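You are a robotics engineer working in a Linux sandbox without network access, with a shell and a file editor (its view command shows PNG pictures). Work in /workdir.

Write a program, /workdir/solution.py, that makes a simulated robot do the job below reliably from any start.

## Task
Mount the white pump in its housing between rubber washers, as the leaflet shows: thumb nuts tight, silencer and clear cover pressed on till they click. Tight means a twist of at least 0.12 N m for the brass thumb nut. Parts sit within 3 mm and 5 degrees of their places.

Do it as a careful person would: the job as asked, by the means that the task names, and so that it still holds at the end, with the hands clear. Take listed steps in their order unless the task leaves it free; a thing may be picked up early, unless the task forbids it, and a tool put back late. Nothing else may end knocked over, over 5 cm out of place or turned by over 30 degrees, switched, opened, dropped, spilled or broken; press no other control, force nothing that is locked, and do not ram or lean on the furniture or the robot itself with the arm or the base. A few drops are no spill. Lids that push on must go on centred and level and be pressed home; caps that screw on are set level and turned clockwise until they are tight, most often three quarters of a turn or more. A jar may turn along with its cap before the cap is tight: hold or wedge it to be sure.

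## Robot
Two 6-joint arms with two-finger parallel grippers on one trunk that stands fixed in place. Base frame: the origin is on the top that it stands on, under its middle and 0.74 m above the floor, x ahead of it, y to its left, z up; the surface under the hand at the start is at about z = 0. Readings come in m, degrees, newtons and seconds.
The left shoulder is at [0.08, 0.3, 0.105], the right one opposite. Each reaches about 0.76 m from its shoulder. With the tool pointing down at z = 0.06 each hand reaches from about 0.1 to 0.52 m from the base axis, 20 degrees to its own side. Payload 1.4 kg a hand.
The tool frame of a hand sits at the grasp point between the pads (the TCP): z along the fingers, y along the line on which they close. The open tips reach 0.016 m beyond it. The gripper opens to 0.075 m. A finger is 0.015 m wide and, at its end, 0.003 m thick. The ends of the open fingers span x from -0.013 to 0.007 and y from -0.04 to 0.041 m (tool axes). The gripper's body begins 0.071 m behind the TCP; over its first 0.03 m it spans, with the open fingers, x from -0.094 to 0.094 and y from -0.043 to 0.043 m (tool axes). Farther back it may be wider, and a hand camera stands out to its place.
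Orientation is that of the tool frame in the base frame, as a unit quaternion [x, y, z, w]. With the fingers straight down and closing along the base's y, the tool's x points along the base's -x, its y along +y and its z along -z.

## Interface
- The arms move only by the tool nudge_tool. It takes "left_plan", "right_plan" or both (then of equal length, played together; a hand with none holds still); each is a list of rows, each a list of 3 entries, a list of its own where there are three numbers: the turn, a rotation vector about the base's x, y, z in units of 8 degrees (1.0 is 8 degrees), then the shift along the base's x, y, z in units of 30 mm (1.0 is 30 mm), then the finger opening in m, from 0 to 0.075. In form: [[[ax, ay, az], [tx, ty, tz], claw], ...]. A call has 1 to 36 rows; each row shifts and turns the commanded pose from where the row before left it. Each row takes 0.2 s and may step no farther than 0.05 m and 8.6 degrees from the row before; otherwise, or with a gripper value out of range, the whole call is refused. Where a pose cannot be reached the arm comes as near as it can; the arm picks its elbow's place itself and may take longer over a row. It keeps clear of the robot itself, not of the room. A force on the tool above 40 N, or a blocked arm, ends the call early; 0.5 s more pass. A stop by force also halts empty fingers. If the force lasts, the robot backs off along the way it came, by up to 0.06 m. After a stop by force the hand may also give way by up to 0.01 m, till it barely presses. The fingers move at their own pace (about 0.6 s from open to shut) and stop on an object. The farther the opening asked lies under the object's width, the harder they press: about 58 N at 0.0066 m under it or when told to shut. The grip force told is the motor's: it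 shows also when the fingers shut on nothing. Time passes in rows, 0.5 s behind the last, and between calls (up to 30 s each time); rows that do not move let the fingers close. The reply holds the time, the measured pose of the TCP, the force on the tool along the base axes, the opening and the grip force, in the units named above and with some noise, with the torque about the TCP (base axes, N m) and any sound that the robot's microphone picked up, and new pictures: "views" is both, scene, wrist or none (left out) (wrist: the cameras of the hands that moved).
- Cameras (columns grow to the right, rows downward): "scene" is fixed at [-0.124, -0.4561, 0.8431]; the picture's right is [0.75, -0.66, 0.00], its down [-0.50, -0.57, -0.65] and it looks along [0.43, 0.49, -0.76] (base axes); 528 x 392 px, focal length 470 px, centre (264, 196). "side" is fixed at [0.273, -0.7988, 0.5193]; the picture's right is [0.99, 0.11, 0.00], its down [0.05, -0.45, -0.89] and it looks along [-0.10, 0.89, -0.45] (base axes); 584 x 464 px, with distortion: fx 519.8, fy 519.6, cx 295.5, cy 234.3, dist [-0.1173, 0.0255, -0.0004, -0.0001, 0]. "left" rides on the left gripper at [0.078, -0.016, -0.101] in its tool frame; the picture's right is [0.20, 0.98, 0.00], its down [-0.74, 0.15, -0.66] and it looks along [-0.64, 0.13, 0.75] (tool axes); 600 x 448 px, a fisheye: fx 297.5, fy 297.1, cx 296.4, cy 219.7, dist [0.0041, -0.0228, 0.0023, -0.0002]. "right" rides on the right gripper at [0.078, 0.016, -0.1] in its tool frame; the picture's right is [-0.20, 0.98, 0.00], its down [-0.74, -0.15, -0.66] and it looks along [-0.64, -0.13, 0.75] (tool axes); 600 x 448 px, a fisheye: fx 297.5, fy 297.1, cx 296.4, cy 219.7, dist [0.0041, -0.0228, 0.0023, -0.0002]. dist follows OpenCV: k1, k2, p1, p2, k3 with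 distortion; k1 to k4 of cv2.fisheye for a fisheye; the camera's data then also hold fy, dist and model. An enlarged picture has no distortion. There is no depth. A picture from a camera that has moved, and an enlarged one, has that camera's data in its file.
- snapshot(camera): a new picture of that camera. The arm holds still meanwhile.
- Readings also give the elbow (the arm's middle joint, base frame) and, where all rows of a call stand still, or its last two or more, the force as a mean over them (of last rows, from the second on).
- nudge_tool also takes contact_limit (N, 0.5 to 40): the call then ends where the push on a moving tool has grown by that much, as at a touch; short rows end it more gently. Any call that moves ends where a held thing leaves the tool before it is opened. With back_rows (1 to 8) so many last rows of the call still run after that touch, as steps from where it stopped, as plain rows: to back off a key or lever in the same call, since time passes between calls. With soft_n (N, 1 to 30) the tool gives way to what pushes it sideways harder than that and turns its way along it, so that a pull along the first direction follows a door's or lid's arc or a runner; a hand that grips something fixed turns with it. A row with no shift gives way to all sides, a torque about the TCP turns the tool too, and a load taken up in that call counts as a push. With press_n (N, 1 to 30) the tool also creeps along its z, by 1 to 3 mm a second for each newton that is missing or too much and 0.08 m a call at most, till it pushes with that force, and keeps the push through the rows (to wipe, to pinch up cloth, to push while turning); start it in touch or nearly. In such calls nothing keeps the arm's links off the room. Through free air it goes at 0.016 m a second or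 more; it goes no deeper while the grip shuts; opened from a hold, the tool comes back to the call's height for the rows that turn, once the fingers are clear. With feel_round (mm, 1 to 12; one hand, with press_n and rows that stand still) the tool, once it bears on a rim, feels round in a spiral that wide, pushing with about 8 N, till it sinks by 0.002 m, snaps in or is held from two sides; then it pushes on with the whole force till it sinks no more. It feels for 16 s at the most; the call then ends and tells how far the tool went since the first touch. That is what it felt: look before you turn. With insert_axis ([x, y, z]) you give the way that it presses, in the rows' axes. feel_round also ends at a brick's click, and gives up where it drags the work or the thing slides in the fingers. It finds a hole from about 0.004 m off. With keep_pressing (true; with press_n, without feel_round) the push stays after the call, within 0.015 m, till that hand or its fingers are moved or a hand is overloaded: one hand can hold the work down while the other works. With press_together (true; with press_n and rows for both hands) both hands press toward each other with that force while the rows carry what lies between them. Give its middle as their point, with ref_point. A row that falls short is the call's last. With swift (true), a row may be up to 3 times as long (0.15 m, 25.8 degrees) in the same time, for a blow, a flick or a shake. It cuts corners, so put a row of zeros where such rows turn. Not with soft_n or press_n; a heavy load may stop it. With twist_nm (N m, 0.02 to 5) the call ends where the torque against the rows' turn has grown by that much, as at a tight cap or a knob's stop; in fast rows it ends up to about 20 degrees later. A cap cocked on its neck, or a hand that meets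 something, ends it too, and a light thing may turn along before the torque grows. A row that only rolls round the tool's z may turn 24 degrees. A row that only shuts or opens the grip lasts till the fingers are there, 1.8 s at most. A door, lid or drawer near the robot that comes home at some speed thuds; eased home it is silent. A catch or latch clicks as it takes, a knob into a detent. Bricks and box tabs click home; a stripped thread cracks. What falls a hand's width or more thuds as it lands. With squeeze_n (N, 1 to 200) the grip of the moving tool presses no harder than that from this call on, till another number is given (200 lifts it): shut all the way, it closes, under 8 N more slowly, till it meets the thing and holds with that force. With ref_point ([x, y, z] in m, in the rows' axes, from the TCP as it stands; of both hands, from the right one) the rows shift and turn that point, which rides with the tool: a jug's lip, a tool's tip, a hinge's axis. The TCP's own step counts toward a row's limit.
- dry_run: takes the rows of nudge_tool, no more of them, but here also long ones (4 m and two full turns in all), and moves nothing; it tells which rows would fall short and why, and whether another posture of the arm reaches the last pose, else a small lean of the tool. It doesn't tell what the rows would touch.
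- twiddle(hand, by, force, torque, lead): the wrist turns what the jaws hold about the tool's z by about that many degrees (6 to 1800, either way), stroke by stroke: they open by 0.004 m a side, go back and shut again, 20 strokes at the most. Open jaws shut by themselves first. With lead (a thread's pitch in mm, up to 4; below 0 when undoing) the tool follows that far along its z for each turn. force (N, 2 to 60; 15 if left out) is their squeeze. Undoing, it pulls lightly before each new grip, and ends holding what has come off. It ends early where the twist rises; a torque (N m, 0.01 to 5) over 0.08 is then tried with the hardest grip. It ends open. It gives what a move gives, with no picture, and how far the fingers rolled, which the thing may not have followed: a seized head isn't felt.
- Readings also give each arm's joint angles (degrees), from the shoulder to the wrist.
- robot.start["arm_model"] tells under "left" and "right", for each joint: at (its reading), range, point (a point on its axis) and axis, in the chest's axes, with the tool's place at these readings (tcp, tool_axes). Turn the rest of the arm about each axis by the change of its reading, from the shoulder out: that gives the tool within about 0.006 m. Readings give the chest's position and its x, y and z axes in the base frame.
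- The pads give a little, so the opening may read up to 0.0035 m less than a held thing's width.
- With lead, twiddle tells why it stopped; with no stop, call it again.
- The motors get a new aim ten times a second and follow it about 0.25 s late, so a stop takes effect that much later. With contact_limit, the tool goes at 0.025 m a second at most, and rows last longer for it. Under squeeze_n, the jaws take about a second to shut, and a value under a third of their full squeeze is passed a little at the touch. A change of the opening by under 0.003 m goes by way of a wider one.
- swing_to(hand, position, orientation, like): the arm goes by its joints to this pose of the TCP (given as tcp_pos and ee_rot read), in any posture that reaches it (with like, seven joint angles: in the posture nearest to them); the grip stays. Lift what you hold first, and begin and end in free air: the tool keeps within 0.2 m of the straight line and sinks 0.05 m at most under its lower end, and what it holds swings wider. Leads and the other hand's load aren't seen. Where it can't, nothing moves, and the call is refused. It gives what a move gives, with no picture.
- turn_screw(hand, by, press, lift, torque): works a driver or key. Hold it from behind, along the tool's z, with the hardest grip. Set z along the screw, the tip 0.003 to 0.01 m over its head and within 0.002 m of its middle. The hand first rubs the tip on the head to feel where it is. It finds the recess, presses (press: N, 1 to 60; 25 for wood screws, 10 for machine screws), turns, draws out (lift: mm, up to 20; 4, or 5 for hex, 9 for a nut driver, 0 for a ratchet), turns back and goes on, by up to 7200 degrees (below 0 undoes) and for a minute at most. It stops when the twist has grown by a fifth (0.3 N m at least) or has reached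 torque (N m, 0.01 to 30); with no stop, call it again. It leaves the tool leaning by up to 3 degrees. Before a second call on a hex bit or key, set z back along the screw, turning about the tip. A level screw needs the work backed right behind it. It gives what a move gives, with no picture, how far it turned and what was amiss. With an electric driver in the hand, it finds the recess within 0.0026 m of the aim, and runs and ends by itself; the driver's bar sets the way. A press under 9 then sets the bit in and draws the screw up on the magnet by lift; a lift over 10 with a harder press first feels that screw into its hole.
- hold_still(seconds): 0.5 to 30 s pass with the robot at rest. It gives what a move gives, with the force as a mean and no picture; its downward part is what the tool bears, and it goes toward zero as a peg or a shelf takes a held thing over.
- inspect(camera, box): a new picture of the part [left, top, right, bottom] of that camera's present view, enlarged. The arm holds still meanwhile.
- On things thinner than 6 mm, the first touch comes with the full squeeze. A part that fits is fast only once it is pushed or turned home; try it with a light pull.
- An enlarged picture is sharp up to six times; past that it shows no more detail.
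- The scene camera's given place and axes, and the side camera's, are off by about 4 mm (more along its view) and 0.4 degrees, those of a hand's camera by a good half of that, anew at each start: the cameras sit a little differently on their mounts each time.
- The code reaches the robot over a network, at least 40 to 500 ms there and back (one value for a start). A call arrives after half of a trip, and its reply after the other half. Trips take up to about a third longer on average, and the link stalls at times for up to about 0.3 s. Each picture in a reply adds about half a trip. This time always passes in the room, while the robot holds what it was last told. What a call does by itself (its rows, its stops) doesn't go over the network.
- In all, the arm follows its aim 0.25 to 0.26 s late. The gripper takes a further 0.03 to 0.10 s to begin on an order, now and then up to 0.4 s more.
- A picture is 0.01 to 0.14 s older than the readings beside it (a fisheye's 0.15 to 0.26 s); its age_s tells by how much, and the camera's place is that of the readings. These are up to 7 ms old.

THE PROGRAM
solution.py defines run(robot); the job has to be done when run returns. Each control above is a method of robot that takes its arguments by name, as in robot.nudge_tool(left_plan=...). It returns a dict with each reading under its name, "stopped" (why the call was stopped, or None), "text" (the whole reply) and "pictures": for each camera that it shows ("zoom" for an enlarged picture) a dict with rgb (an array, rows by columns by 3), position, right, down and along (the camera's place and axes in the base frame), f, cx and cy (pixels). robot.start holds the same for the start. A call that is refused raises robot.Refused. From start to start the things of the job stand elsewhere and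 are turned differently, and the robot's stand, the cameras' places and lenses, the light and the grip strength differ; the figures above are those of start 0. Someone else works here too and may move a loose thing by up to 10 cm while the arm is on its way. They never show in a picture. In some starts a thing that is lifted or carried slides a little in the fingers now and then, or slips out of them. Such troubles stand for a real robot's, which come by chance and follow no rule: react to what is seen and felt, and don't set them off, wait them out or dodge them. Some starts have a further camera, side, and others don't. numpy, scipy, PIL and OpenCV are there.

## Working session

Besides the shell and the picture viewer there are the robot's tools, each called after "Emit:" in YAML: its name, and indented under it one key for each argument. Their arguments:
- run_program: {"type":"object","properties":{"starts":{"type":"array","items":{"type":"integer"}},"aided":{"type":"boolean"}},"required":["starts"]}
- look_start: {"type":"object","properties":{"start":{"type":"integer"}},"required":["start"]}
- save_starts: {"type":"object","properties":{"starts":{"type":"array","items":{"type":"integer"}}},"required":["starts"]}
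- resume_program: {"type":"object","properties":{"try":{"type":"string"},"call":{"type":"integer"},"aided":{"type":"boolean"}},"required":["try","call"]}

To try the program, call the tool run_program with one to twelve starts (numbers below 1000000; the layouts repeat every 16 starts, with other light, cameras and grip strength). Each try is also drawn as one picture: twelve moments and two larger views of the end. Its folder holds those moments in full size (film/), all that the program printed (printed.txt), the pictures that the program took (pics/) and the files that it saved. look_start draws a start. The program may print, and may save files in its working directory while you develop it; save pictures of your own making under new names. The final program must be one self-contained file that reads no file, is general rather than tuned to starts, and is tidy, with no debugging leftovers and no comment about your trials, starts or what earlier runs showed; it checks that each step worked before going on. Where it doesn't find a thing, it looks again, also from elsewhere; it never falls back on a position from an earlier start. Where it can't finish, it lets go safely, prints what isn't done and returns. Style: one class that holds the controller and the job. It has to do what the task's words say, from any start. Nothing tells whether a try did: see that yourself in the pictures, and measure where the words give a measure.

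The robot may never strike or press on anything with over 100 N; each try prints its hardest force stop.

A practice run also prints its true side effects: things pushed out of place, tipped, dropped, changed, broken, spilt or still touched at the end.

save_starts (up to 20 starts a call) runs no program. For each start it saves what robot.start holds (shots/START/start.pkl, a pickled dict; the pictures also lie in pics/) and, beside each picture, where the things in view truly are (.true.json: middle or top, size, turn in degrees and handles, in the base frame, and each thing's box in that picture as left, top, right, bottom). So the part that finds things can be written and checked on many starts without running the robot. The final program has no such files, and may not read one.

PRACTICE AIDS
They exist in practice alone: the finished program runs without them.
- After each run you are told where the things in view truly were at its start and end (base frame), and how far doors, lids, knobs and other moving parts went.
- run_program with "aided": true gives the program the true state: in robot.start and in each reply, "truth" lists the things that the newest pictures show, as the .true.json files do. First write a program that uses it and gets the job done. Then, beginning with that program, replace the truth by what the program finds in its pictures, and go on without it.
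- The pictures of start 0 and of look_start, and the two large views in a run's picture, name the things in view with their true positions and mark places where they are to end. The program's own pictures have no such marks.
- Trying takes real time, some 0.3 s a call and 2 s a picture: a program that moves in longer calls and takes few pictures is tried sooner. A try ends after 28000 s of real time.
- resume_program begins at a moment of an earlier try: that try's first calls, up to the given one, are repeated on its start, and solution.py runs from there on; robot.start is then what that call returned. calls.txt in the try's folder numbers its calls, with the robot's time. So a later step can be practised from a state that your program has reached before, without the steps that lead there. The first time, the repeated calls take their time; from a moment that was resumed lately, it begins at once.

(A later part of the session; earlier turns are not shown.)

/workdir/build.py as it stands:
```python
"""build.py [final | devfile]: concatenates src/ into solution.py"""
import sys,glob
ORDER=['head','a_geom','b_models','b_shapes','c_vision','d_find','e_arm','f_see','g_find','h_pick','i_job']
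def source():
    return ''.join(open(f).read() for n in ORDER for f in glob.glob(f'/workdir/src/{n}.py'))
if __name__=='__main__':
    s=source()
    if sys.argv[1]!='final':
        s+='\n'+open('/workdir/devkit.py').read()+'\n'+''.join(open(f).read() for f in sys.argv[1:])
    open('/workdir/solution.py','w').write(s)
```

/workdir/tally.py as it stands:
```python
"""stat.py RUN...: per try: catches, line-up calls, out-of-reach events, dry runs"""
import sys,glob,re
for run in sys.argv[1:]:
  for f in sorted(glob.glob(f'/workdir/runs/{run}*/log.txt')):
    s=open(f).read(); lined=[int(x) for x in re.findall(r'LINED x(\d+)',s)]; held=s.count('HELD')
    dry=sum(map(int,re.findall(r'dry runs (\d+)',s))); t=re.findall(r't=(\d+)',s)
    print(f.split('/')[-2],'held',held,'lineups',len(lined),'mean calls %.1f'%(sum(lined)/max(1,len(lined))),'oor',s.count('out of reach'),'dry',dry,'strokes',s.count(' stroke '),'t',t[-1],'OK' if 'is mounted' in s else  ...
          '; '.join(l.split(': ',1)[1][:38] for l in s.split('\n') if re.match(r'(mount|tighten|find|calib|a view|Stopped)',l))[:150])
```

```bash
cd /workdir && cat src/i_job.py; awk 'length>120' src/*.py
```

```text
    # ------------------------------------------------------------ mounting
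    def tool_for(self, arm, place, height):
        """The tool's pose that puts the held part over a place (housing frame), leaning it only if need be."""
        target = self.housing() @ at_height(place, height)
        lean = self.solve(arm, target @ inv(arm.held.pose))[1][3:]
        return nudged(target, np.r_[0, 0, 0, -lean]) @ inv(arm.held.pose)

    def held_pose(self, arm):
        return inv(self.housing()) @ self.pose(arm) @ arm.held.pose

    def line_up(self, arm, place, height):
        """Steers the held part, by sight, to a height over its place."""
        within = 1.5 * MM if arm.held.kind == "cover" else 0.7 * MM
        for attempt in range(7):
            picture = self.look_at_housing(arm)
            self.fit_held(arm, picture, spread([0.3 * MM, 0.3 * MM, 0.2 * MM], [0.2 * DEG, 0.3 * DEG, 0.5 * DEG]))
            if attempt and gap(self.held_pose(arm), place) < within * (1 + 0.15 * attempt):
                return
            self.settle(arm, self.tool_for(arm, place, height), within)
        if gap(self.held_pose(arm), place) > 3 * within:
            raise Setback(f"the {arm.held.kind} does not get over its place")

    def sink(self, arm, place, height):
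        """Lowers the held part; what it falls short by stays in the soft arm as a push. Returns its height."""
        goal = self.tool_for(arm, place, height)
        if not self.line(arm, goal, 3 * MM):
            raise Setback(f"the {arm.held.kind} cannot be lowered")
        arm.strain = arm.strain + step_between(self.pose(arm), goal)
        return self.held_pose(arm)[2, 3]

    def ease(self, arm):
        """Takes back the push that sinking has left in the arm."""
        count = 3 + int(norm(arm.strain[:3]) / 0.02 + norm(arm.strain[3:]) / (6 * DEG))
        steps, arm.strain = [-arm.strain / count] * count, STILL
        self.play(arm, steps)

    def let_go(self, arm):
        self.ease(arm)
        opening, arm.held = PARTS[arm.held.kind].opening, None
        self.set_opening(arm, opening)
        self.lift(arm, 0.035)

    def put_down(self, arm):
        """Sets the held part on a free spot of the table, as near upright as the hand can tilt."""
        kind, hold, middle = arm.held.kind, arm.held.pose, self.housing()[1, 3]
        tilt = np.clip(righting_tilt(hold), min(TILTS) * DEG, STEEPEST_TILT)
        points = carry(inv(hold), gripper_points(PARTS[kind].opening))
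        taken = self.obstacles() + [(x, y, 0.04, 0, 0.015) for x, y, _ in self.vacated]
        poses = [resting(kind, spot, tool_axes(bearing(spot - arm.points[0]), tilt) @ hold[:3, :3]) for spot in PATCHES
                 if 0.26 < norm((spot - arm.points[0])[:2]) < 0.35 and spot[0] > 0.17 and abs(spot[1] - middle) < 0.45]

        def room(pose):
            beside = clearance(ground_of(kind, pose)[None], taken) - PARTS[kind].radius
            return min(0.06, beside, 0.03 + clearance(carry(pose, points), taken)) - 0.03 * abs(pose[1, 3] - middle)

        pose = max(poses, key=room)
        place = inv(self.housing()) @ pose
        self.travel(arm, self.tool_for(arm, place, place[2, 3] + 0.015))
        self.sink(arm, place, place[2, 3] - 8 * MM)
        self.loose.append(loose_part(kind, pose))
        self.let_go(arm)

    def stir(self, arm):
        """Leads the command round a small circle, so that a part which bears on the end of its guide slips on.
        Returns the part's height."""
        circle = 5 * MM * heading(np.radians(np.arange(0, 361, 30)))
        self.play(arm, [np.r_[shift, 0, 0, 0] for shift in np.diff(circle, axis=0, prepend=0, append=0)] + [STILL])
        return self.held_pose(arm)[2, 3]

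    def thread_on(self, arm, seat, place):
        """Lowers the held part until its guide has it; where it catches, it is lifted and lined up again."""
        sink, stir = partial(self.sink, arm, place), partial(self.stir, arm)
        for _ in range(5):
            self.line_up(arm, place, seat.entry + 3.5 * MM)
            if any(move() < seat.entry - 4 * MM
                   for move in (partial(sink, seat.entry - 0.01), stir, partial(sink, seat.entry - 0.007))):
                return
            self.ease(arm)
            self.lift(arm, 8 * MM)
        self.brought = None
        self.put_down(arm)
        raise Setback(f"the {seat.kind} does not go on")

    def press_home(self, arm, seat, place):
        """Pushes ever harder until the part has clicked in or, if it is one that does not click, lies on its seat."""
        snaps, floor = seat.kind in SNAPPING, seat.pose[2, 3]
        while arm.strain[2] > -0.05 and not (self.clicked if snaps else self.held_pose(arm)[2, 3] < floor + 1.5 * MM):
            self.sink(arm, place, min(floor, self.held_pose(arm)[2, 3]) - (4 if snaps else 2) * MM)

    def height_seen(self, arm, seat, place):
        """How high over its seat a new picture shows a part; infinite where it shows none."""
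        picture, pose = self.look_at_housing(arm), self.housing() @ place
        if seat.kind == "washer":
            camera = self.camera(arm)
            stud = pose[:3, 3] + 2.5 * MM * heading(bearing(camera[:3, 3] - pose[:3, 3]))
            covered, bare = (np.median(log_colours(picture, carry(inv(camera), stud + np.outer(heights, UP) * MM)))
                             for heights in (np.linspace(2, 6, 9), np.linspace(12, 16, 9)))
            return 0.0 if bare - covered > 0.3 else np.inf
        prior = spread([0.6 * MM, 0.6 * MM, 3 * MM], 2 * DEG)
        found, score = self.fit_part(arm, picture, seat.kind, [raised(pose, 2 * MM)], prior)
        fits = score > 0.4 and gap(found, pose) < 3 * MM and lean_of(found) < 4 * DEG
        return found[2, 3] - pose[2, 3] if fits else np.inf

    def check_seat(self, arm, seat, place):
        """Makes sure that a part sits on its seat, or a nut on its thread, looking from other sides too if need be.
        One that is seen there but is not home counts as loose again; a nut that sinks past its thread is head down."""
        pose, miss = self.housing() @ place, np.inf
        for swing in (None, 0, 45, -45):
            if swing is not None:
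                yaw = bearing(pose[:3, 3] - arm.points[0]) + swing * DEG
                self.visit(arm, self.viewpoint(arm, pose[:3, 3], yaw, 0.18))
            miss = min(miss, self.height_seen(arm, seat, place) - seat.proud, key=abs)
            if abs(miss) < 2.5 * MM and (self.clicked or seat.kind not in SNAPPING):
                return
        self.brought = None
        if np.isfinite(miss):
            axes = turn([np.pi * (seat.kind == "nut" and miss < 0), 0, 0]) @ pose[:3, :3]
            self.loose.append(loose_part(seat.kind, resting(seat.kind, pose[:3, 3] + (seat.proud + miss) * UP, axes)))
        raise Setback(f"the {seat.kind} is not home")

    def put_on(self, seat):
        arm = self.fetch(seat.kind)
        place = seat.pose @ upright(0, self.seat_turn(arm, arm.held.pose, seat)[1])
        arm.strain, self.clicked = STILL, False
        self.travel(arm, self.tool_for(arm, place, self.clear_height() + 0.014))
        self.brought = arm, place
        self.thread_on(arm, seat, place)
        if seat.kind != "nut":
            self.press_home(arm, seat, place)
        self.let_go(arm)

    def mount(self, seat):
        """Puts a part on its seat and checks it. One that has left the hand over the seat is first looked for there."""
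        if not self.brought or self.brought[0].held:
            self.put_on(seat)
        arm, place = self.brought
        self.check_seat(arm, seat, place)
        self.mounted.append(SimpleNamespace(kind=seat.kind, pose=raised(place, seat.proud)))
        self.brought = None

    # ------------------------------------------------------------ tightening
    def swing_path(self, arm, seat, swings):
        """Joints that swing the hand about a nut's axis, leaning it only where they must."""
        pinch = carry(self.housing(), seat.pose[:3, 3]) + UP * (5 * MM + FINGER_TIP - PINCH[2])
        path, joints = [], None
        for swing in swings:
            axes = tool_axes(bearing(pinch - arm.points[0]) + swing, 0)
            for _ in range(2):
                joints, miss = self.solve(arm, frame(pinch - axes @ PINCH, axes), joints)
                axes = turn(-miss[3:]) @ axes
            path.append(joints)
        return path

    def stroke(self, arm, seat):
        """Swings the open hand back, grips the nut and turns it clockwise; tells why that was stopped."""
        ahead = bearing(carry(self.housing(), seat.pose[:3, 3]) - arm.points[0])
        swing = wrapped(bearing(-self.pose(arm)[:3, 0]) - ahead)
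        back = self.swing_path(arm, seat, np.linspace(swing, STROKE, 2 + int(abs(STROKE - swing) / 0.42))[1:])
        self.play(arm, self.steps_along(arm, back, 0.03, 25 * DEG) + [STILL], swift=True)
        start = self.true_pose(arm, back[-1])[0]
        if norm(step_between(self.pose(arm), start)[:3]) > 2 * MM:
            self.settle(arm, start, 1.5 * MM)
        forth = self.swing_path(arm, seat, np.linspace(STROKE, -STROKE, 11)[1:])
        steps = [STILL] + self.steps_along(arm, forth, 0.03, 25 * DEG)
        stopped = self.play(arm, steps + [STILL], [0] * len(steps) + [arm.opening], swift=True, twist_nm=NUT_TWIST,
                            squeeze_n=NUT_SQUEEZE)
        if stopped:
            self.set_opening(arm, arm.opening, 2)
        return stopped

    def tighten(self, seat):
        """Turns a nut until it is seen down on its washer and has stood fast in two strokes running: its twist
        has ended one, and has ended the other too or has made the fingers slide off."""
        point = carry(self.housing(), seat.pose[:3, 3])
        arm = min((arm for arm in self.arms if arm.able), key=lambda arm: norm(point - arm.points[0]))
        arm.opening, last = PARTS["nut"].opening, ""
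        for move, height in ((self.travel, 0.025), (self.settle, 0.013), (self.settle, 0)):
            move(arm, raised(self.true_pose(arm, self.swing_path(arm, seat, [STROKE])[0])[0], height))
            self.look_at_housing(arm)
        for count in range(20):
            before, last = last, self.stroke(arm, seat)
            fast = "torque" in before + last and all(re.search("torque|left the tool", why) for why in (before, last))
            if (fast or count % 4 == 0) and abs(self.height_seen(arm, seat, seat.pose)) < 3 * MM and fast:
                self.lift(arm, 0.03)
                return
        raise Setback("the nut does not get tight")

    # ------------------------------------------------------------ the job
    def find_housing(self):
        if not self.search(self.look_for_housing):
            raise Unfinished("the housing is not found")
        for arm in sorted(self.arms, key=lambda arm: arm.parked):
            self.calibrate_arm(arm)
        if not any(arm.able for arm in self.arms):
            raise Unfinished("the housing is not recognised from close by")

    def steps(self):
        """The steps of the job in the leaflet's order, each with its name."""
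        steps = [(f"calibrate the {arm.hand} camera", partial(self.calibrate_camera, arm)) for arm in self.arms]
        steps.append(("find the housing", self.find_housing))
        for kind, group in groupby(SEATS, lambda seat: seat.kind):
            group = list(group)
            steps += [(f"mount a {kind}", partial(self.mount, seat)) for seat in group]
            steps += [("tighten a nut", partial(self.tighten, seat)) for seat in group if kind == "nut"]
        return steps

    @staticmethod
    def persevere(name, step):
        for _ in range(10):
            try:
                return step()
            except Setback as setback:
                print(f"{name}: {setback}")
        raise Unfinished(f"could not {name}")

    def withdraw(self):
        """Sets down what is still held and takes both hands clear."""
        for arm in sorted(self.arms, key=lambda arm: arm.parked):
            if arm.held:
                self.put_down(arm)
            if not arm.parked:
                self.park(arm)

    def run(self):
        steps = self.steps()
        try:
            while steps:
                self.persevere(*steps[0])
                steps.pop(0)
            print("The pump is mounted.")
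        except (Unfinished, self.robot.Refused) as trouble:
            print(f"Stopped: {trouble}. Not done: {', '.join(name for name, _ in steps)}.")
        try:
            self.persevere("take the hands clear", self.withdraw)
        except (Unfinished, self.robot.Refused) as trouble:
            print(f"Stopped: {trouble}.")


def run(robot):
    PumpJob(robot).run()
```

```bash
cd /workdir && python build.py devjob.py && python -c "import ast;ast.parse(open('solution.py').read())" && ls resume.txt 2>&1
```

```text
ls: cannot access 'resume.txt': No such file or directory
```

Emit:
run_program:
  starts: [110,111,112,113,114,115,116,117,124,125,126,140]

```text
start 110: the program ran to its end; ended at 801 s after 499 calls; force stops 0; side effects: none; picture: runs/038_start110/film.png
truly, at the start (base frame, m): thick rubber washer middle [0.181, 0.198, 0.01], turned -99.0 degrees; thick rubber washer middle [0.214, 0.146, 0.01], turned -62.0 degrees; thick rubber washer middle [0.234, 0.109, 0.01], turned -62.0 degrees; thick rubber washer middle [0.231, 0.203, 0.01], turned -62.0 degrees; thick rubber washer middle [0.251, 0.166, 0.01], turned -62.0 degrees; thick rubber washer middle [0.271, 0.129, 0.01], turned -62.0 degrees; white pump middle [0.538, 0.185, 0.012], turned -70.0 degrees; brass thumb nut middle [0.193, -0.104, 0.006], turned 175.0 degrees; brass thumb nut middle [0.165, -0.153, 0.006], turned -115.0 degrees; brass thumb nut middle [0.244, -0.193, 0.006], turned -64.0 degrees; blue silencer middle [0.146, -0.262, 0.008], turned 10.0 degrees; clear pump cover middle [0.382, -0.257, 0.036], turned -82.0 degrees; yellow washer carrier middle [0.233, 0.156, 0.006], turned -62.0 degrees; leaflet middle [0.6, -0.099, 0.133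], turned -90.0 degrees; black pump housing middle [0.32, -0.02, 0.056], turned -90.0 degrees
truly, at the end (base frame, m): thick rubber washer middle [0.3, -0.057, 0.075], turned -52.0 degrees; thick rubber washer middle [0.3, -0.057, 0.063], turned -162.0 degrees; thick rubber washer middle [0.363, -0.02, 0.063], turned -85.0 degrees; thick rubber washer middle [0.299, 0.017, 0.075], turned -73.0 degrees; thick rubber washer middle [0.363, -0.019, 0.075], turned 33.0 degrees; thick rubber washer middle [0.298, 0.017, 0.063], turned -86.0 degrees; white pump middle [0.315, -0.029, 0.079], turned 151.0 degrees; brass thumb nut middle [0.363, -0.019, 0.085], turned 130.0 degrees; brass thumb nut middle [0.299, -0.058, 0.085], turned -145.0 degrees; brass thumb nut middle [0.298, 0.017, 0.085], turned -76.0 degrees; blue silencer middle [0.32, -0.02, 0.093], turned -10.0 degrees; clear pump cover middle [0.32, -0.02, 0.087], turned -42.0 degrees; yellow washer carrier middle [0.233, 0.157, 0.006], turned -62.0 degrees; black pump housing middle [0.32, -0.02, 0.056], turned -89.0 degrees
The pump is mounted.
calls 500 pics 134 real 1606 cpu 53

start 111: the program ran to its end; ended at 795 s after 467 calls; force stops 0; side effects: none; picture: runs/038_start111/film.png
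truly, at the start (base frame, m): thick rubber washer middle [0.189, 0.143, 0.01], turned -84.0 degrees; thick rubber washer middle [0.194, 0.102, 0.01], turned -84.0 degrees; thick rubber washer middle [0.199, 0.06, 0.01], turned -84.0 degrees; thick rubber washer middle [0.231, 0.148, 0.01], turned -84.0 degrees; thick rubber washer middle [0.236, 0.107, 0.01], turned -84.0 degrees; thick rubber washer middle [0.24, 0.065, 0.01], turned -84.0 degrees; white pump middle [0.345, 0.054, 0.012], turned -69.0 degrees; brass thumb nut middle [0.165, -0.103, 0.006], turned 139.0 degrees; brass thumb nut middle [0.25, -0.254, 0.006], turned -119.0 degrees; brass thumb nut middle [0.244, -0.327, 0.006], turned -99.0 degrees; blue silencer middle [0.251, -0.436, 0.008], turned -56.0 degrees; clear pump cover middle [0.386, -0.31, 0.036], turned 109.0 degrees; black pump housing middle [0.32, -0.12, 0.056], turned -90.0 degrees; leaflet middle [0.614, -0.12, 0.133], turned -90.0 degrees; yellow washer carrier middle [0.215, 0.104, 0.006], turned -84.0 degrees
truly, at the end (base frame, m): thick rubber washer middle [0.3, -0.157, 0.075], turned -43.0 degrees; thick rubber washer middle [0.363, -0.119, 0.075], turned -124.0 degrees; thick rubber washer middle [0.298, -0.083, 0.063], turned -112.0 degrees; thick rubber washer middle [0.298, -0.083, 0.075], turned -22.0 degrees; thick rubber washer middle [0.299, -0.157, 0.063], turned -118.0 degrees; thick rubber washer middle [0.363, -0.119, 0.063], turned -116.0 degrees; white pump middle [0.331, -0.12, 0.079], turned -89.0 degrees; brass thumb nut middle [0.298, -0.083, 0.085], turned 92.0 degrees; brass thumb nut middle [0.363, -0.119, 0.085], turned -129.0 degrees; brass thumb nut middle [0.299, -0.157, 0.085], turned -51.0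 degrees; blue silencer middle [0.32, -0.12, 0.093], turned 10.0 degrees; clear pump cover middle [0.32, -0.12, 0.087], turned 143.0 degrees; black pump housing middle [0.32, -0.12, 0.056], turned -89.0 degrees; yellow washer carrier middle [0.217, 0.101, 0.006], turned -83.0 degrees
The pump is mounted.
calls 468 pics 137 real 1593 cpu 48

start 112: the program ran to its end; ended at 913 s after 521 calls; force stops 0; side effects: none; picture: runs/038_start112/film.png
truly, at the start (base frame, m): thick rubber washer middle [0.292, 0.201, 0.01], turned -112.0 degrees; thick rubber washer middle [0.276, 0.162, 0.01], turned -112.0 degrees; thick rubber washer middle [0.26, 0.123, 0.01], turned -112.0 degrees; thick rubber washer middle [0.331, 0.185, 0.01], turned -112.0 degrees; thick rubber washer middle [0.314, 0.146, 0.01], turned -112.0 degrees; thick rubber washer middle [0.298, 0.107, 0.01], turned -112.0 degrees; white pump middle [0.443, 0.236, 0.012], turned -65.0 degrees; brass thumb nut middle [0.148, -0.051, 0.006], turned -119.0 degrees; brass thumb nut middle [0.189, -0.22, 0.006], turned -72.0 degrees; brass thumb nut middle [0.172, -0.174, 0.006], turned -70.0 degrees; blue silencer middle [0.148, -0.232, 0.008], turned -144.0 degrees; clear pump cover middle [0.377, -0.216, 0.036], turned 46.0 degrees; yellow washer carrier middle [0.295, 0.154, 0.006], turned -112.0 degrees; black pump housing middle [0.32, -0.02, 0.056], turned -90.0 degrees; leaflet middle [0.614, -0.02, 0.133], turned -90.0 degrees
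truly, at the end (base frame, m): thick rubber washer middle [0.3, -0.057, 0.075], turned -140.0 degrees; thick rubber washer middle [0.363, -0.019, 0.075], turned -125.0 degrees; thick rubber washer middle [0.298, 0.017, 0.063], turned -133.0 degrees; thick rubber washer middle [0.298, 0.016, 0.075], turned -137.0 degrees; thick rubber washer middle [0.3, -0.058, 0.063], turned 119.0 degrees; thick rubber washer middle [0.363, -0.019, 0.063], turned -154.0 degrees; white pump middle [0.315, -0.029, 0.079], turned 151.0 degrees; brass thumb nut middle [0.363, -0.019, 0.085], turned -163.0 degrees; brass thumb nut middle [0.299, -0.058, 0.085], turned -144.0 degrees; brass thumb nut middle [0.298, 0.017, 0.085], turned -139.0 degrees; blue silencer middle [0.32, -0.02, 0.093], turned -104.0 degrees; clear pump cover middle [0.32, -0.02, 0.087], turned 80.0 degrees; yellow washer carrier middle [0.295, 0.156, 0.006], turned -112.0 degrees; black pump housing middle [0.32, -0.02, 0.056], turned -89.0 degrees
mount a nut: the nut slipped out of the fingers
The pump is mounted.
calls 522 pics 145 real 1669 cpu 60

start 113: the program ran to its end; ended at 863 s after 494 calls; force stops 0; side effects: none; picture: runs/038_start113/film.png
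truly, at the start (base frame, m): thick rubber washer middle [0.182, 0.235, 0.01], turned -58.0 degrees; thick rubber washer middle [0.204, 0.199, 0.01], turned -58.0 degrees; thick rubber washer middle [0.226, 0.164, 0.01], turned -58.0 degrees; thick rubber washer middle [0.218, 0.257, 0.01], turned -58.0 degrees; thick rubber washer middle [0.24, 0.221, 0.01], turned -58.0 degrees; thick rubber washer middle [0.262, 0.186, 0.01], turned -58.0 degrees; white pump middle [0.389, 0.264, 0.012], turned -53.0 degrees; brass thumb nut middle [0.17, -0.119, 0.006], turned -58.0 degrees; brass thumb nut middle [0.327, -0.136, 0.006], turned -69.0 degrees; brass thumb nut middle [0.242, -0.185, 0.006], turned -53.0 degrees; blue silencer middle [0.124, -0.181, 0.008], turned 158.0 degrees; clear pump cover middle [0.355, -0.24, 0.036], turned 96.0 degrees; yellow washer carrier middle [0.222, 0.21, 0.006], turned -58.0 degrees; black pump housing middle [0.32, -0.02, 0.056], turned -90.0 degrees; leaflet middle [0.617, -0.037, 0.133], turned -90.0 degrees
truly, at the end (base frame, m): thick rubber washer middle [0.298, 0.016, 0.075], turned -112.0 degrees; thick rubber washer middle [0.299, -0.057, 0.063], turned -167.0 degrees; thick rubber washer middle [0.363, -0.019, 0.063], turned 38.0 degrees; thick rubber washer middle [0.299, -0.057, 0.075], turned -37.0 degrees; thick rubber washer middle [0.363, -0.02, 0.075], turned 23.0 degrees; thick rubber washer middle [0.298, 0.017, 0.063], turned -76.0 degrees; white pump middle [0.331, -0.019, 0.079], turned -89.0 degrees; brass thumb nut middle [0.298, 0.017, 0.085], turned -65.0 degrees; brass thumb nut middle [0.363, -0.019, 0.085], turned 13.0 degrees; brass thumb nut middle [0.299, -0.058, 0.085], turned -97.0 degrees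; blue silencer middle [0.32, -0.02, 0.093], turned 102.0 degrees; clear pump cover middle [0.32, -0.02, 0.087], turned 130.0 degrees; yellow washer carrier middle [0.221, 0.212, 0.006], turned -58.0 degrees; black pump housing middle [0.32, -0.02, 0.056], turned -89.0 degrees
The pump is mounted.
calls 495 pics 143 real 1604 cpu 52

start 114: the program ran to its end; ended at 786 s after 463 calls; force stops 0; side effects: none; picture: runs/038_start114/film.png
truly, at the start (base frame, m): thick rubber washer middle [0.28, 0.191, 0.01], turned -82.0 degrees; thick rubber washer middle [0.286, 0.149, 0.01], turned -82.0 degrees; thick rubber washer middle [0.292, 0.108, 0.01], turned -82.0 degrees; thick rubber washer middle [0.336, 0.206, 0.01], turned -82.0 degrees; thick rubber washer middle [0.327, 0.155, 0.01], turned -82.0 degrees; thick rubber washer middle [0.333, 0.114, 0.01], turned -82.0 degrees; white pump middle [0.442, 0.198, 0.012], turned -84.0 degrees; brass thumb nut middle [0.371, -0.15, 0.006], turned -106.0 degrees; brass thumb nut middle [0.197, -0.107, 0.006], turned -55.0 degrees; brass thumb nut middle [0.223, -0.203, 0.006], turned 146.0 degrees; blue silencer middle [0.183, -0.252, 0.008], turned -96.0 degrees; clear pump cover middle [0.414, -0.275, 0.036], turned -112.0 degrees; yellow washer carrier middle [0.307, 0.152, 0.006], turned -82.0 degrees; black pump housing middle [0.32, -0.02, 0.056], turned -90.0 degrees; leaflet middle [0.614, -0.02, 0.133], turned -90.0 degrees
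truly, at the end (base frame, m): thick rubber washer middle [0.298, 0.017, 0.075], turned -121.0 degrees; thick rubber washer middle [0.299, -0.057, 0.063], turned 167.0 degrees; thick rubber washer middle [0.363, -0.019, 0.063], turned -71.0 degrees; thick rubber washer middle [0.3, -0.057, 0.075], turned 160.0 degrees; thick rubber washer middle [0.363, -0.019, 0.075], turned -27.0 degrees; thick rubber washer middle [0.298, 0.017, 0.063], turned -96.0 degrees; white pump middle [0.331, -0.019, 0.079], turned -89.0 degrees; brass thumb nut middle [0.363, -0.019, 0.085], turned -111.0 degrees; brass thumb nut middle [0.298, 0.017, 0.085], turned -124.0 degrees; brass thumb nut middle [0.299, -0.058, 0.085], turned 121.0 degrees; blue silencer middle [0.32, -0.019, 0.093], turned -40.0 degrees; clear pump cover middle [0.32, -0.02, 0.087], turned -67.0 degrees; yellow washer carrier middle [0.306, 0.152, 0.006], turned -82.0 degrees; black pump housing middle [0.32, -0.02, 0.056], turned -89.0 degrees
The pump is mounted.
calls 464 pics 130 real 1606 cpu 44

start 115: the program ran to its end; ended at 949 s after 544 calls; force stops 0; side effects: none; picture: runs/038_start115/film.png
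truly, at the start (base frame, m): thick rubber washer middle [0.228, 0.25, 0.01], turned -110.0 degrees; thick rubber washer middle [0.213, 0.21, 0.01], turned -110.0 degrees; thick rubber washer middle [0.198, 0.171, 0.01], turned -110.0 degrees; thick rubber washer middle [0.267, 0.235, 0.01], turned -110.0 degrees; thick rubber washer middle [0.252, 0.196, 0.01], turned -110.0 degrees; thick rubber washer middle [0.238, 0.156, 0.01], turned -110.0 degrees; white pump middle [0.414, 0.151, 0.012], turned 159.0 degrees; brass thumb nut middle [0.276, -0.169, 0.006], turned -106.0 degrees; brass thumb nut middle [0.119, -0.171, 0.006], turned -55.0 degrees; brass thumb nut middle [0.195, -0.22, 0.006], turned -107.0 degrees; blue silencer middle [0.144, -0.337, 0.008], turned -113.0 degrees; clear pump cover middle [0.435, -0.214, 0.036], turned -89.0 degrees; yellow washer carrier middle [0.233, 0.203, 0.006], turned -110.0 degrees; black pump housing middle [0.32, -0.02, 0.056], turned -90.0 degrees; leaflet middle [0.619, -0.041, 0.133], turned -90.0 degrees
truly, at the end (base frame, m): thick rubber washer middle [0.299, -0.058, 0.075], turned -61.0 degrees; thick rubber washer middle [0.363, -0.02, 0.075], turned -21.0 degrees; thick rubber washer middle [0.298, 0.017, 0.063], turned -117.0 degrees; thick rubber washer middle [0.298, 0.017, 0.075], turned -142.0 degrees; thick rubber washer middle [0.299, -0.057, 0.063], turned -137.0 degrees; thick rubber washer middle [0.362, -0.02, 0.063], turned -117.0 degrees; white pump middle [0.314, -0.03, 0.079], turned 151.0 degrees; brass thumb nut middle [0.363, -0.019, 0.085], turned 138.0 degrees; brass thumb nut middle [0.299, -0.058, 0.085], turned -80.0 degrees; brass thumb nut middle [0.298, 0.017, 0.085],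 turned -160.0 degrees; blue silencer middle [0.319, -0.021, 0.093], turned -90.0 degrees; clear pump cover middle [0.32, -0.02, 0.087], turned -56.0 degrees; yellow washer carrier middle [0.231, 0.204, 0.006], turned -111.0 degrees; black pump housing middle [0.32, -0.02, 0.056], turned -89.0 degrees
The pump is mounted.
calls 545 pics 147 real 1805 cpu 58

start 116: the program ran to its end; ended at 866 s after 484 calls; force stops 0; side effects: none; picture: runs/038_start116/film.png
truly, at the start (base frame, m): thick rubber washer middle [0.244, 0.184, 0.01], turned -93.0 degrees; thick rubber washer middle [0.241, 0.142, 0.01], turned -93.0 degrees; thick rubber washer middle [0.239, 0.1, 0.01], turned -93.0 degrees; thick rubber washer middle [0.286, 0.181, 0.01], turned -93.0 degrees; thick rubber washer middle [0.283, 0.14, 0.01], turned -93.0 degrees; thick rubber washer middle [0.281, 0.098, 0.01], turned -93.0 degrees; white pump middle [0.39, 0.133, 0.012], turned 165.0 degrees; brass thumb nut middle [0.328, -0.122, 0.006], turned -112.0 degrees; brass thumb nut middle [0.214, -0.226, 0.006], turned 102.0 degrees; brass thumb nut middle [0.179, -0.174, 0.006], turned -96.0 degrees; blue silencer middle [0.356, -0.357, 0.008], turned 111.0 degrees; clear pump cover middle [0.363, -0.228, 0.036], turned -103.0 degrees; yellow washer carrier middle [0.262, 0.141, 0.006], turned -93.0 degrees; black pump housing middle [0.32, -0.02, 0.056], turned -90.0 degrees; leaflet middle [0.606, -0.014, 0.133], turned -88.0 degrees
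truly, at the end (base frame, m): thick rubber washer middle [0.299, -0.057, 0.075], turned -112.0 degrees; thick rubber washer middle [0.363, -0.02, 0.075], turned -121.0 degrees; thick rubber washer middle [0.299, 0.017, 0.063], turned -136.0 degrees; thick rubber washer middle [0.299, 0.017, 0.075], turned -119.0 degrees; thick rubber washer middle [0.3, -0.057, 0.063], turned 146.0 degrees; thick rubber washer middle [0.364, -0.019, 0.063], turned -154.0 degrees; white pump middle [0.316, -0.029, 0.079], turned 150.0 degrees; brass thumb nut middle [0.363, -0.02, 0.085], turned -142.0 degrees; brass thumb nut middle [0.299, -0.057, 0.085], turned 32.0 degrees; brass thumb nut middle [0.299, 0.017, 0.085], turned -113.0 degrees; blue silencer middle [0.321, -0.02, 0.093], turned 168.0 degrees; clear pump cover middle [0.32, -0.02, 0.087], turned -70.0 degrees; yellow washer carrier middle [0.263, 0.142, 0.006], turned -93.0 degrees; black pump housing middle [0.32, -0.02, 0.056], turned -90.0 degrees
The pump is mounted.
calls 485 pics 129 real 1623 cpu 48

start 117: the program ran to its end; ended at 807 s after 456 calls; force stops 0; side effects: none; picture: runs/038_start117/film.png
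truly, at the start (base frame, m): thick rubber washer middle [0.166, 0.175, 0.01], turned -86.0 degrees; thick rubber washer middle [0.169, 0.133, 0.01], turned -86.0 degrees; thick rubber washer middle [0.171, 0.091, 0.01], turned -86.0 degrees; thick rubber washer middle [0.208, 0.178, 0.01], turned -86.0 degrees; thick rubber washer middle [0.21, 0.136, 0.01], turned -86.0 degrees; thick rubber washer middle [0.213, 0.094, 0.01], turned -86.0 degrees; white pump middle [0.401, 0.085, 0.012], turned -62.0 degrees; brass thumb nut middle [0.195, -0.195, 0.006], turned 103.0 degrees; brass thumb nut middle [0.21, -0.279, 0.006], turned -69.0 degrees; brass thumb nut middle [0.263, -0.198, 0.006], turned -124.0 degrees; blue silencer middle [0.232, -0.41, 0.008], turned -114.0 degrees; clear pump cover middle [0.382, -0.293, 0.036], turned -84.0 degrees; black pump housing middle [0.32, -0.07, 0.056], turned -90.0 degrees; yellow washer carrier middle [0.189, 0.134, 0.006], turned -86.0 degrees; leaflet middle [0.618, -0.066, 0.133], turned -91.0 degrees
truly, at the end (base frame, m): thick rubber washer middle [0.298, -0.107, 0.075], turned -35.0 degrees; thick rubber washer middle [0.363, -0.07, 0.075], turned -126.0 degrees; thick rubber washer middle [0.298, -0.033, 0.063], turned -113.0 degrees; thick rubber washer middle [0.298, -0.033, 0.075], turned -180.0 degrees; thick rubber washer middle [0.298, -0.107, 0.063], turned -73.0 degrees; thick rubber washer middle [0.363, -0.07, 0.063], turned -120.0 degrees; white pump middle [0.314, -0.061, 0.079], turned 30.0 degrees; brass thumb nut middle [0.298, -0.033, 0.085], turned 89.0 degrees; brass thumb nut middle [0.298, -0.107, 0.085], turned -48.0 degrees; brass thumb nut middle [0.363, -0.07, 0.085], turned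 -131.0 degrees; blue silencer middle [0.32, -0.07, 0.093], turned -39.0 degrees; clear pump cover middle [0.32, -0.07, 0.087], turned -43.0 degrees; yellow washer carrier middle [0.189, 0.135, 0.006], turned -86.0 degrees; black pump housing middle [0.32, -0.07, 0.056], turned -90.0 degrees
The pump is mounted.
calls 457 pics 129 real 1577 cpu 44

start 124: the program ran to its end; ended at 770 s after 529 calls; force stops 0; side effects: none; picture: runs/038_start124/film.png
truly, at the start (base frame, m): thick rubber washer middle [0.253, 0.101, 0.01], turned -114.0 degrees; thick rubber washer middle [0.236, 0.063, 0.01], turned -114.0 degrees; thick rubber washer middle [0.219, 0.025, 0.01], turned -114.0 degrees; thick rubber washer middle [0.292, 0.084, 0.01], turned -114.0 degrees; thick rubber washer middle [0.274, 0.046, 0.01], turned -114.0 degrees; thick rubber washer middle [0.257, 0.008, 0.01], turned -114.0 degrees; white pump middle [0.413, 0.024, 0.012], turned -65.0 degrees; brass thumb nut middle [0.287, -0.229, 0.006], turned -69.0 degrees; brass thumb nut middle [0.2, -0.215, 0.006], turned -120.0 degrees; brass thumb nut middle [0.266, -0.289, 0.006], turned -128.0 degrees; blue silencer middle [0.127, -0.377, 0.008], turned -126.0 degrees; clear pump cover middle [0.41, -0.298, 0.036], turned -149.0 degrees; black pump housing middle [0.32, -0.12, 0.056], turned -90.0 degrees; yellow washer carrier middle [0.255, 0.055, 0.006], turned -114.0 degrees; leaflet middle [0.615, -0.051, 0.133], turned -90.0 degrees
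truly, at the end (base frame, m): thick rubber washer middle [0.3, -0.157, 0.075], turned -151.0 degrees; thick rubber washer middle [0.363, -0.119, 0.075], turned -148.0 degrees; thick rubber washer middle [0.3, -0.157, 0.063], turned -120.0 degrees; thick rubber washer middle [0.298, -0.083, 0.075], turned -128.0 degrees; thick rubber washer middle [0.298, -0.083, 0.063], turned -104.0 degrees; thick rubber washer middle [0.364, -0.119, 0.063], turned -138.0 degrees; white pump middle [0.332, -0.12, 0.079], turned -89.0 degrees; brass thumb nut middle [0.363, -0.119, 0.085], turned 18.0 degrees; brass thumb nut middle [0.298, -0.083, 0.085], turned -98.0 degrees; brass thumb nut middle [0.299, -0.158, 0.085], turned -160.0 degrees; blue silencer middle [0.321, -0.12, 0.093], turned -174.0 degrees; clear pump cover middle [0.32, -0.12, 0.087], turned -115.0 degrees; black pump housing middle [0.32, -0.12, 0.056], turned -89.0 degrees; yellow washer carrier middle [0.256, 0.053, 0.006], turned -114.0 degrees
The pump is mounted.
calls 530 pics 130 real 1564 cpu 47

start 125: the program ran to its end; ended at 772 s after 485 calls; force stops 0; side effects: none; picture: runs/038_start125/film.png
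truly, at the start (base frame, m): thick rubber washer middle [0.148, 0.006, 0.01], turned 66.0 degrees; thick rubber washer middle [0.129, -0.057, 0.01], turned -103.0 degrees; thick rubber washer middle [0.128, -0.103, 0.01], turned 2.0 degrees; thick rubber washer middle [0.199, -0.025, 0.01], turned -104.0 degrees; thick rubber washer middle [0.189, -0.066, 0.01], turned -104.0 degrees; thick rubber washer middle [0.179, -0.106, 0.01], turned -104.0 degrees; white pump middle [0.395, -0.018, 0.012], turned -48.0 degrees; brass thumb nut middle [0.203, -0.329, 0.006], turned -113.0 degrees; brass thumb nut middle [0.195, -0.447, 0.006], turned -128.0 degrees; brass thumb nut middle [0.201, -0.515, 0.006], turned 75.0 degrees; blue silencer middle [0.114, -0.421, 0.008], turned 51.0 degrees; clear pump cover middle [0.372, -0.5, 0.036], turned 84.0 degrees; black pump housing middle [0.32, -0.22, 0.056], turned -90.0 degrees; leaflet middle [0.618, -0.279, 0.133], turned -89.0 degrees; yellow washer carrier middle [0.169, -0.061, 0.006], turned -104.0 degrees
truly, at the end (base frame, m): thick rubber washer middle [0.3, -0.257, 0.075], turned 6.0 degrees; thick rubber washer middle [0.298, -0.183, 0.075], turned -117.0 degrees; thick rubber washer middle [0.299, -0.257, 0.063], turned -25.0 degrees; thick rubber washer middle [0.363, -0.22, 0.075], turned -146.0 degrees; thick rubber washer middle [0.298, -0.183, 0.063], turned -135.0 degrees; thick rubber washer middle [0.363, -0.22, 0.063], turned -144.0 degrees; white pump middle [0.33, -0.22, 0.079], turned -89.0 degrees; brass thumb nut middle [0.363, -0.22, 0.085], turned -87.0 degrees; brass thumb nut middle [0.298, -0.183, 0.085], turned -97.0 degrees; brass thumb nut middle [0.299, -0.258, 0.085], turned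 107.0 degrees; blue silencer middle [0.32, -0.22, 0.093], turned 22.0 degrees; clear pump cover middle [0.32, -0.22, 0.087], turned 131.0 degrees; black pump housing middle [0.32, -0.22, 0.056], turned -89.0 degrees; leaflet middle [0.618, -0.279, 0.133], turned -89.0 degrees; yellow washer carrier middle [0.169, -0.062, 0.006], turned -104.0 degrees
The pump is mounted.
calls 486 pics 137 real 1602 cpu 48

start 126: the program ran to its end; ended at 785 s after 520 calls; force stops 0; side effects: none; picture: runs/038_start126/film.png
truly, at the start (base frame, m): thick rubber washer middle [0.181, 0.198, 0.01], turned -99.0 degrees; thick rubber washer middle [0.214, 0.146, 0.01], turned -62.0 degrees; thick rubber washer middle [0.234, 0.109, 0.01], turned -62.0 degrees; thick rubber washer middle [0.231, 0.203, 0.01], turned -62.0 degrees; thick rubber washer middle [0.251, 0.166, 0.01], turned -62.0 degrees; thick rubber washer middle [0.271, 0.129, 0.01], turned -62.0 degrees; white pump middle [0.538, 0.185, 0.012], turned -70.0 degrees; brass thumb nut middle [0.193, -0.104, 0.006], turned 175.0 degrees; brass thumb nut middle [0.165, -0.153, 0.006], turned -115.0 degrees; brass thumb nut middle [0.244, -0.193, 0.006], turned -64.0 degrees; blue silencer middle [0.146, -0.262, 0.008], turned 10.0 degrees; clear pump cover middle [0.382, -0.257, 0.036], turned -82.0 degrees; yellow washer carrier middle [0.233, 0.156, 0.006], turned -62.0 degrees; leaflet middle [0.6, -0.099, 0.133], turned -90.0 degrees; black pump housing middle [0.32, -0.02, 0.056], turned -90.0 degrees
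truly, at the end (base frame, m): thick rubber washer middle [0.3, -0.057, 0.075], turned 140.0 degrees; thick rubber washer middle [0.3, -0.057, 0.063], turned -171.0 degrees; thick rubber washer middle [0.364, -0.019, 0.063], turned -9.0 degrees; thick rubber washer middle [0.298, 0.017, 0.075], turned -82.0 degrees; thick rubber washer middle [0.363, -0.019, 0.075], turned -159.0 degrees; thick rubber washer middle [0.298, 0.017, 0.063], turned -84.0 degrees; white pump middle [0.315, -0.029, 0.079], turned 151.0 degrees; brass thumb nut middle [0.363, -0.019, 0.085], turned 123.0 degrees; brass thumb nut middle [0.299, -0.058, 0.085], turned -145.0 degrees; brass thumb nut middle [0.298, 0.017, 0.085], turned -65.0 degrees; blue silencer middle [0.32, -0.02, 0.093], turned -12.0 degrees; clear pump cover middle [0.32, -0.02, 0.087], turned -43.0 degrees; yellow washer carrier middle [0.234, 0.158, 0.006], turned -62.0 degrees; black pump housing middle [0.32, -0.02, 0.056], turned -89.0 degrees
The pump is mounted.
calls 521 pics 143 real 1548 cpu 53

start 140: the program ran to its end; ended at 687 s after 484 calls; force stops 0; side effects: none; picture: runs/038_start140/film.png
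truly, at the start (base frame, m): thick rubber washer middle [0.253, 0.101, 0.01], turned -114.0 degrees; thick rubber washer middle [0.236, 0.063, 0.01], turned -114.0 degrees; thick rubber washer middle [0.219, 0.025, 0.01], turned -114.0 degrees; thick rubber washer middle [0.292, 0.084, 0.01], turned -114.0 degrees; thick rubber washer middle [0.274, 0.046, 0.01], turned -114.0 degrees; thick rubber washer middle [0.257, 0.008, 0.01], turned -114.0 degrees; white pump middle [0.413, 0.024, 0.012], turned -65.0 degrees; brass thumb nut middle [0.287, -0.229, 0.006], turned -69.0 degrees; brass thumb nut middle [0.2, -0.215, 0.006], turned -120.0 degrees; brass thumb nut middle [0.266, -0.289, 0.006], turned -128.0 degrees; blue silencer middle [0.127, -0.377, 0.008], turned -126.0 degrees; clear pump cover middle [0.41, -0.298, 0.036], turned -149.0 degrees; black pump housing middle [0.32, -0.12, 0.056], turned -90.0 degrees; yellow washer carrier middle [0.255, 0.055, 0.006], turned -114.0 degrees; leaflet middle [0.615, -0.051, 0.133], turned -90.0 degrees
truly, at the end (base frame, m): thick rubber washer middle [0.3, -0.157, 0.075], turned -150.0 degrees; thick rubber washer middle [0.363, -0.119, 0.075], turned -119.0 degrees; thick rubber washer middle [0.3, -0.157, 0.063], turned -148.0 degrees; thick rubber washer middle [0.298, -0.084, 0.075], turned -104.0 degrees; thick rubber washer middle [0.298, -0.083, 0.063], turned -128.0 degrees; thick rubber washer middle [0.364, -0.119, 0.063], turned -139.0 degrees; white pump middle [0.331, -0.119, 0.079], turned -89.0 degrees; brass thumb nut middle [0.363, -0.119, 0.085], turned 17.0 degrees; brass thumb nut middle [0.298, -0.083, 0.085], turned -104.0 degrees; brass thumb nut middle [0.299, -0.158, 0.085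], turned -120.0 degrees; blue silencer middle [0.321, -0.12, 0.093], turned -175.0 degrees; clear pump cover middle [0.32, -0.12, 0.087], turned -114.0 degrees; black pump housing middle [0.32, -0.12, 0.056], turned -89.0 degrees; yellow washer carrier middle [0.256, 0.053, 0.006], turned -115.0 degrees
The pump is mounted.
calls 485 pics 127 real 1477 cpu 46
```

```bash
cd /workdir && python tally.py 038 && cat lg.sh && ls runs/038_start112 && cat runs/038_start112/printed.txt | tail -20
```

```text
038_start110 held 12 lineups 12 mean calls 6.6 oor 1 dry 46 strokes 33 t 795 OK | 
038_start111 held 12 lineups 12 mean calls 6.7 oor 0 dry 9 strokes 33 t 790 OK | 
038_start112 held 13 lineups 12 mean calls 7.2 oor 0 dry 27 strokes 33 t 908 OK | the nut slipped out of the fingers
038_start113 held 12 lineups 12 mean calls 8.5 oor 0 dry 17 strokes 33 t 858 OK | 
038_start114 held 12 lineups 12 mean calls 6.0 oor 0 dry 9 strokes 34 t 781 OK | 
038_start115 held 12 lineups 12 mean calls 8.2 oor 0 dry 48 strokes 34 t 943 OK | 
038_start116 held 12 lineups 12 mean calls 6.1 oor 0 dry 10 strokes 34 t 860 OK | 
038_start117 held 12 lineups 12 mean calls 6.0 oor 0 dry 12 strokes 34 t 802 OK | 
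038_start124 held 12 lineups 12 mean calls 7.1 oor 0 dry 65 strokes 33 t 765 OK | 
038_start125 held 12 lineups 12 mean calls 5.2 oor 0 dry 33 strokes 33 t 768 OK | 
038_start126 held 12 lineups 12 mean calls 6.5 oor 0 dry 47 strokes 33 t 779 OK | 
038_start140 held 12 lineups 12 mean calls 4.2 oor 0 dry 65 strokes 33 t 682 OK | 
#!/bin/bash
# lg.sh RUN [pattern]: the main lines of a run's log
grep -E "${2:-STATE|GRIP|SINK|SEEN|LINED|stopped|TEXT|^[a-zA-Z]|FAILED}" /workdir/runs/$1*/log.txt | cut -c1-${W:-170}
calls.txt
film
film.png
fit
log.pkl
log.txt
pics
printed.txt
solution.py
state_0000.pkl
state_0001.pkl
state_0002.pkl
state_0024.pkl
state_0087.pkl
state_0115.pkl
state_0135.pkl
state_0158.pkl
state_0180.pkl
state_0201.pkl
state_0219.pkl
state_0247.pkl
state_0268.pkl
state_0316.pkl
state_0361.pkl
state_0410.pkl
state_0454.pkl
state_0500.pkl
state_0520.pkl
mount a nut: the nut slipped out of the fingers
The pump is mounted.
calls 522 pics 145 real 1669 cpu 60
```

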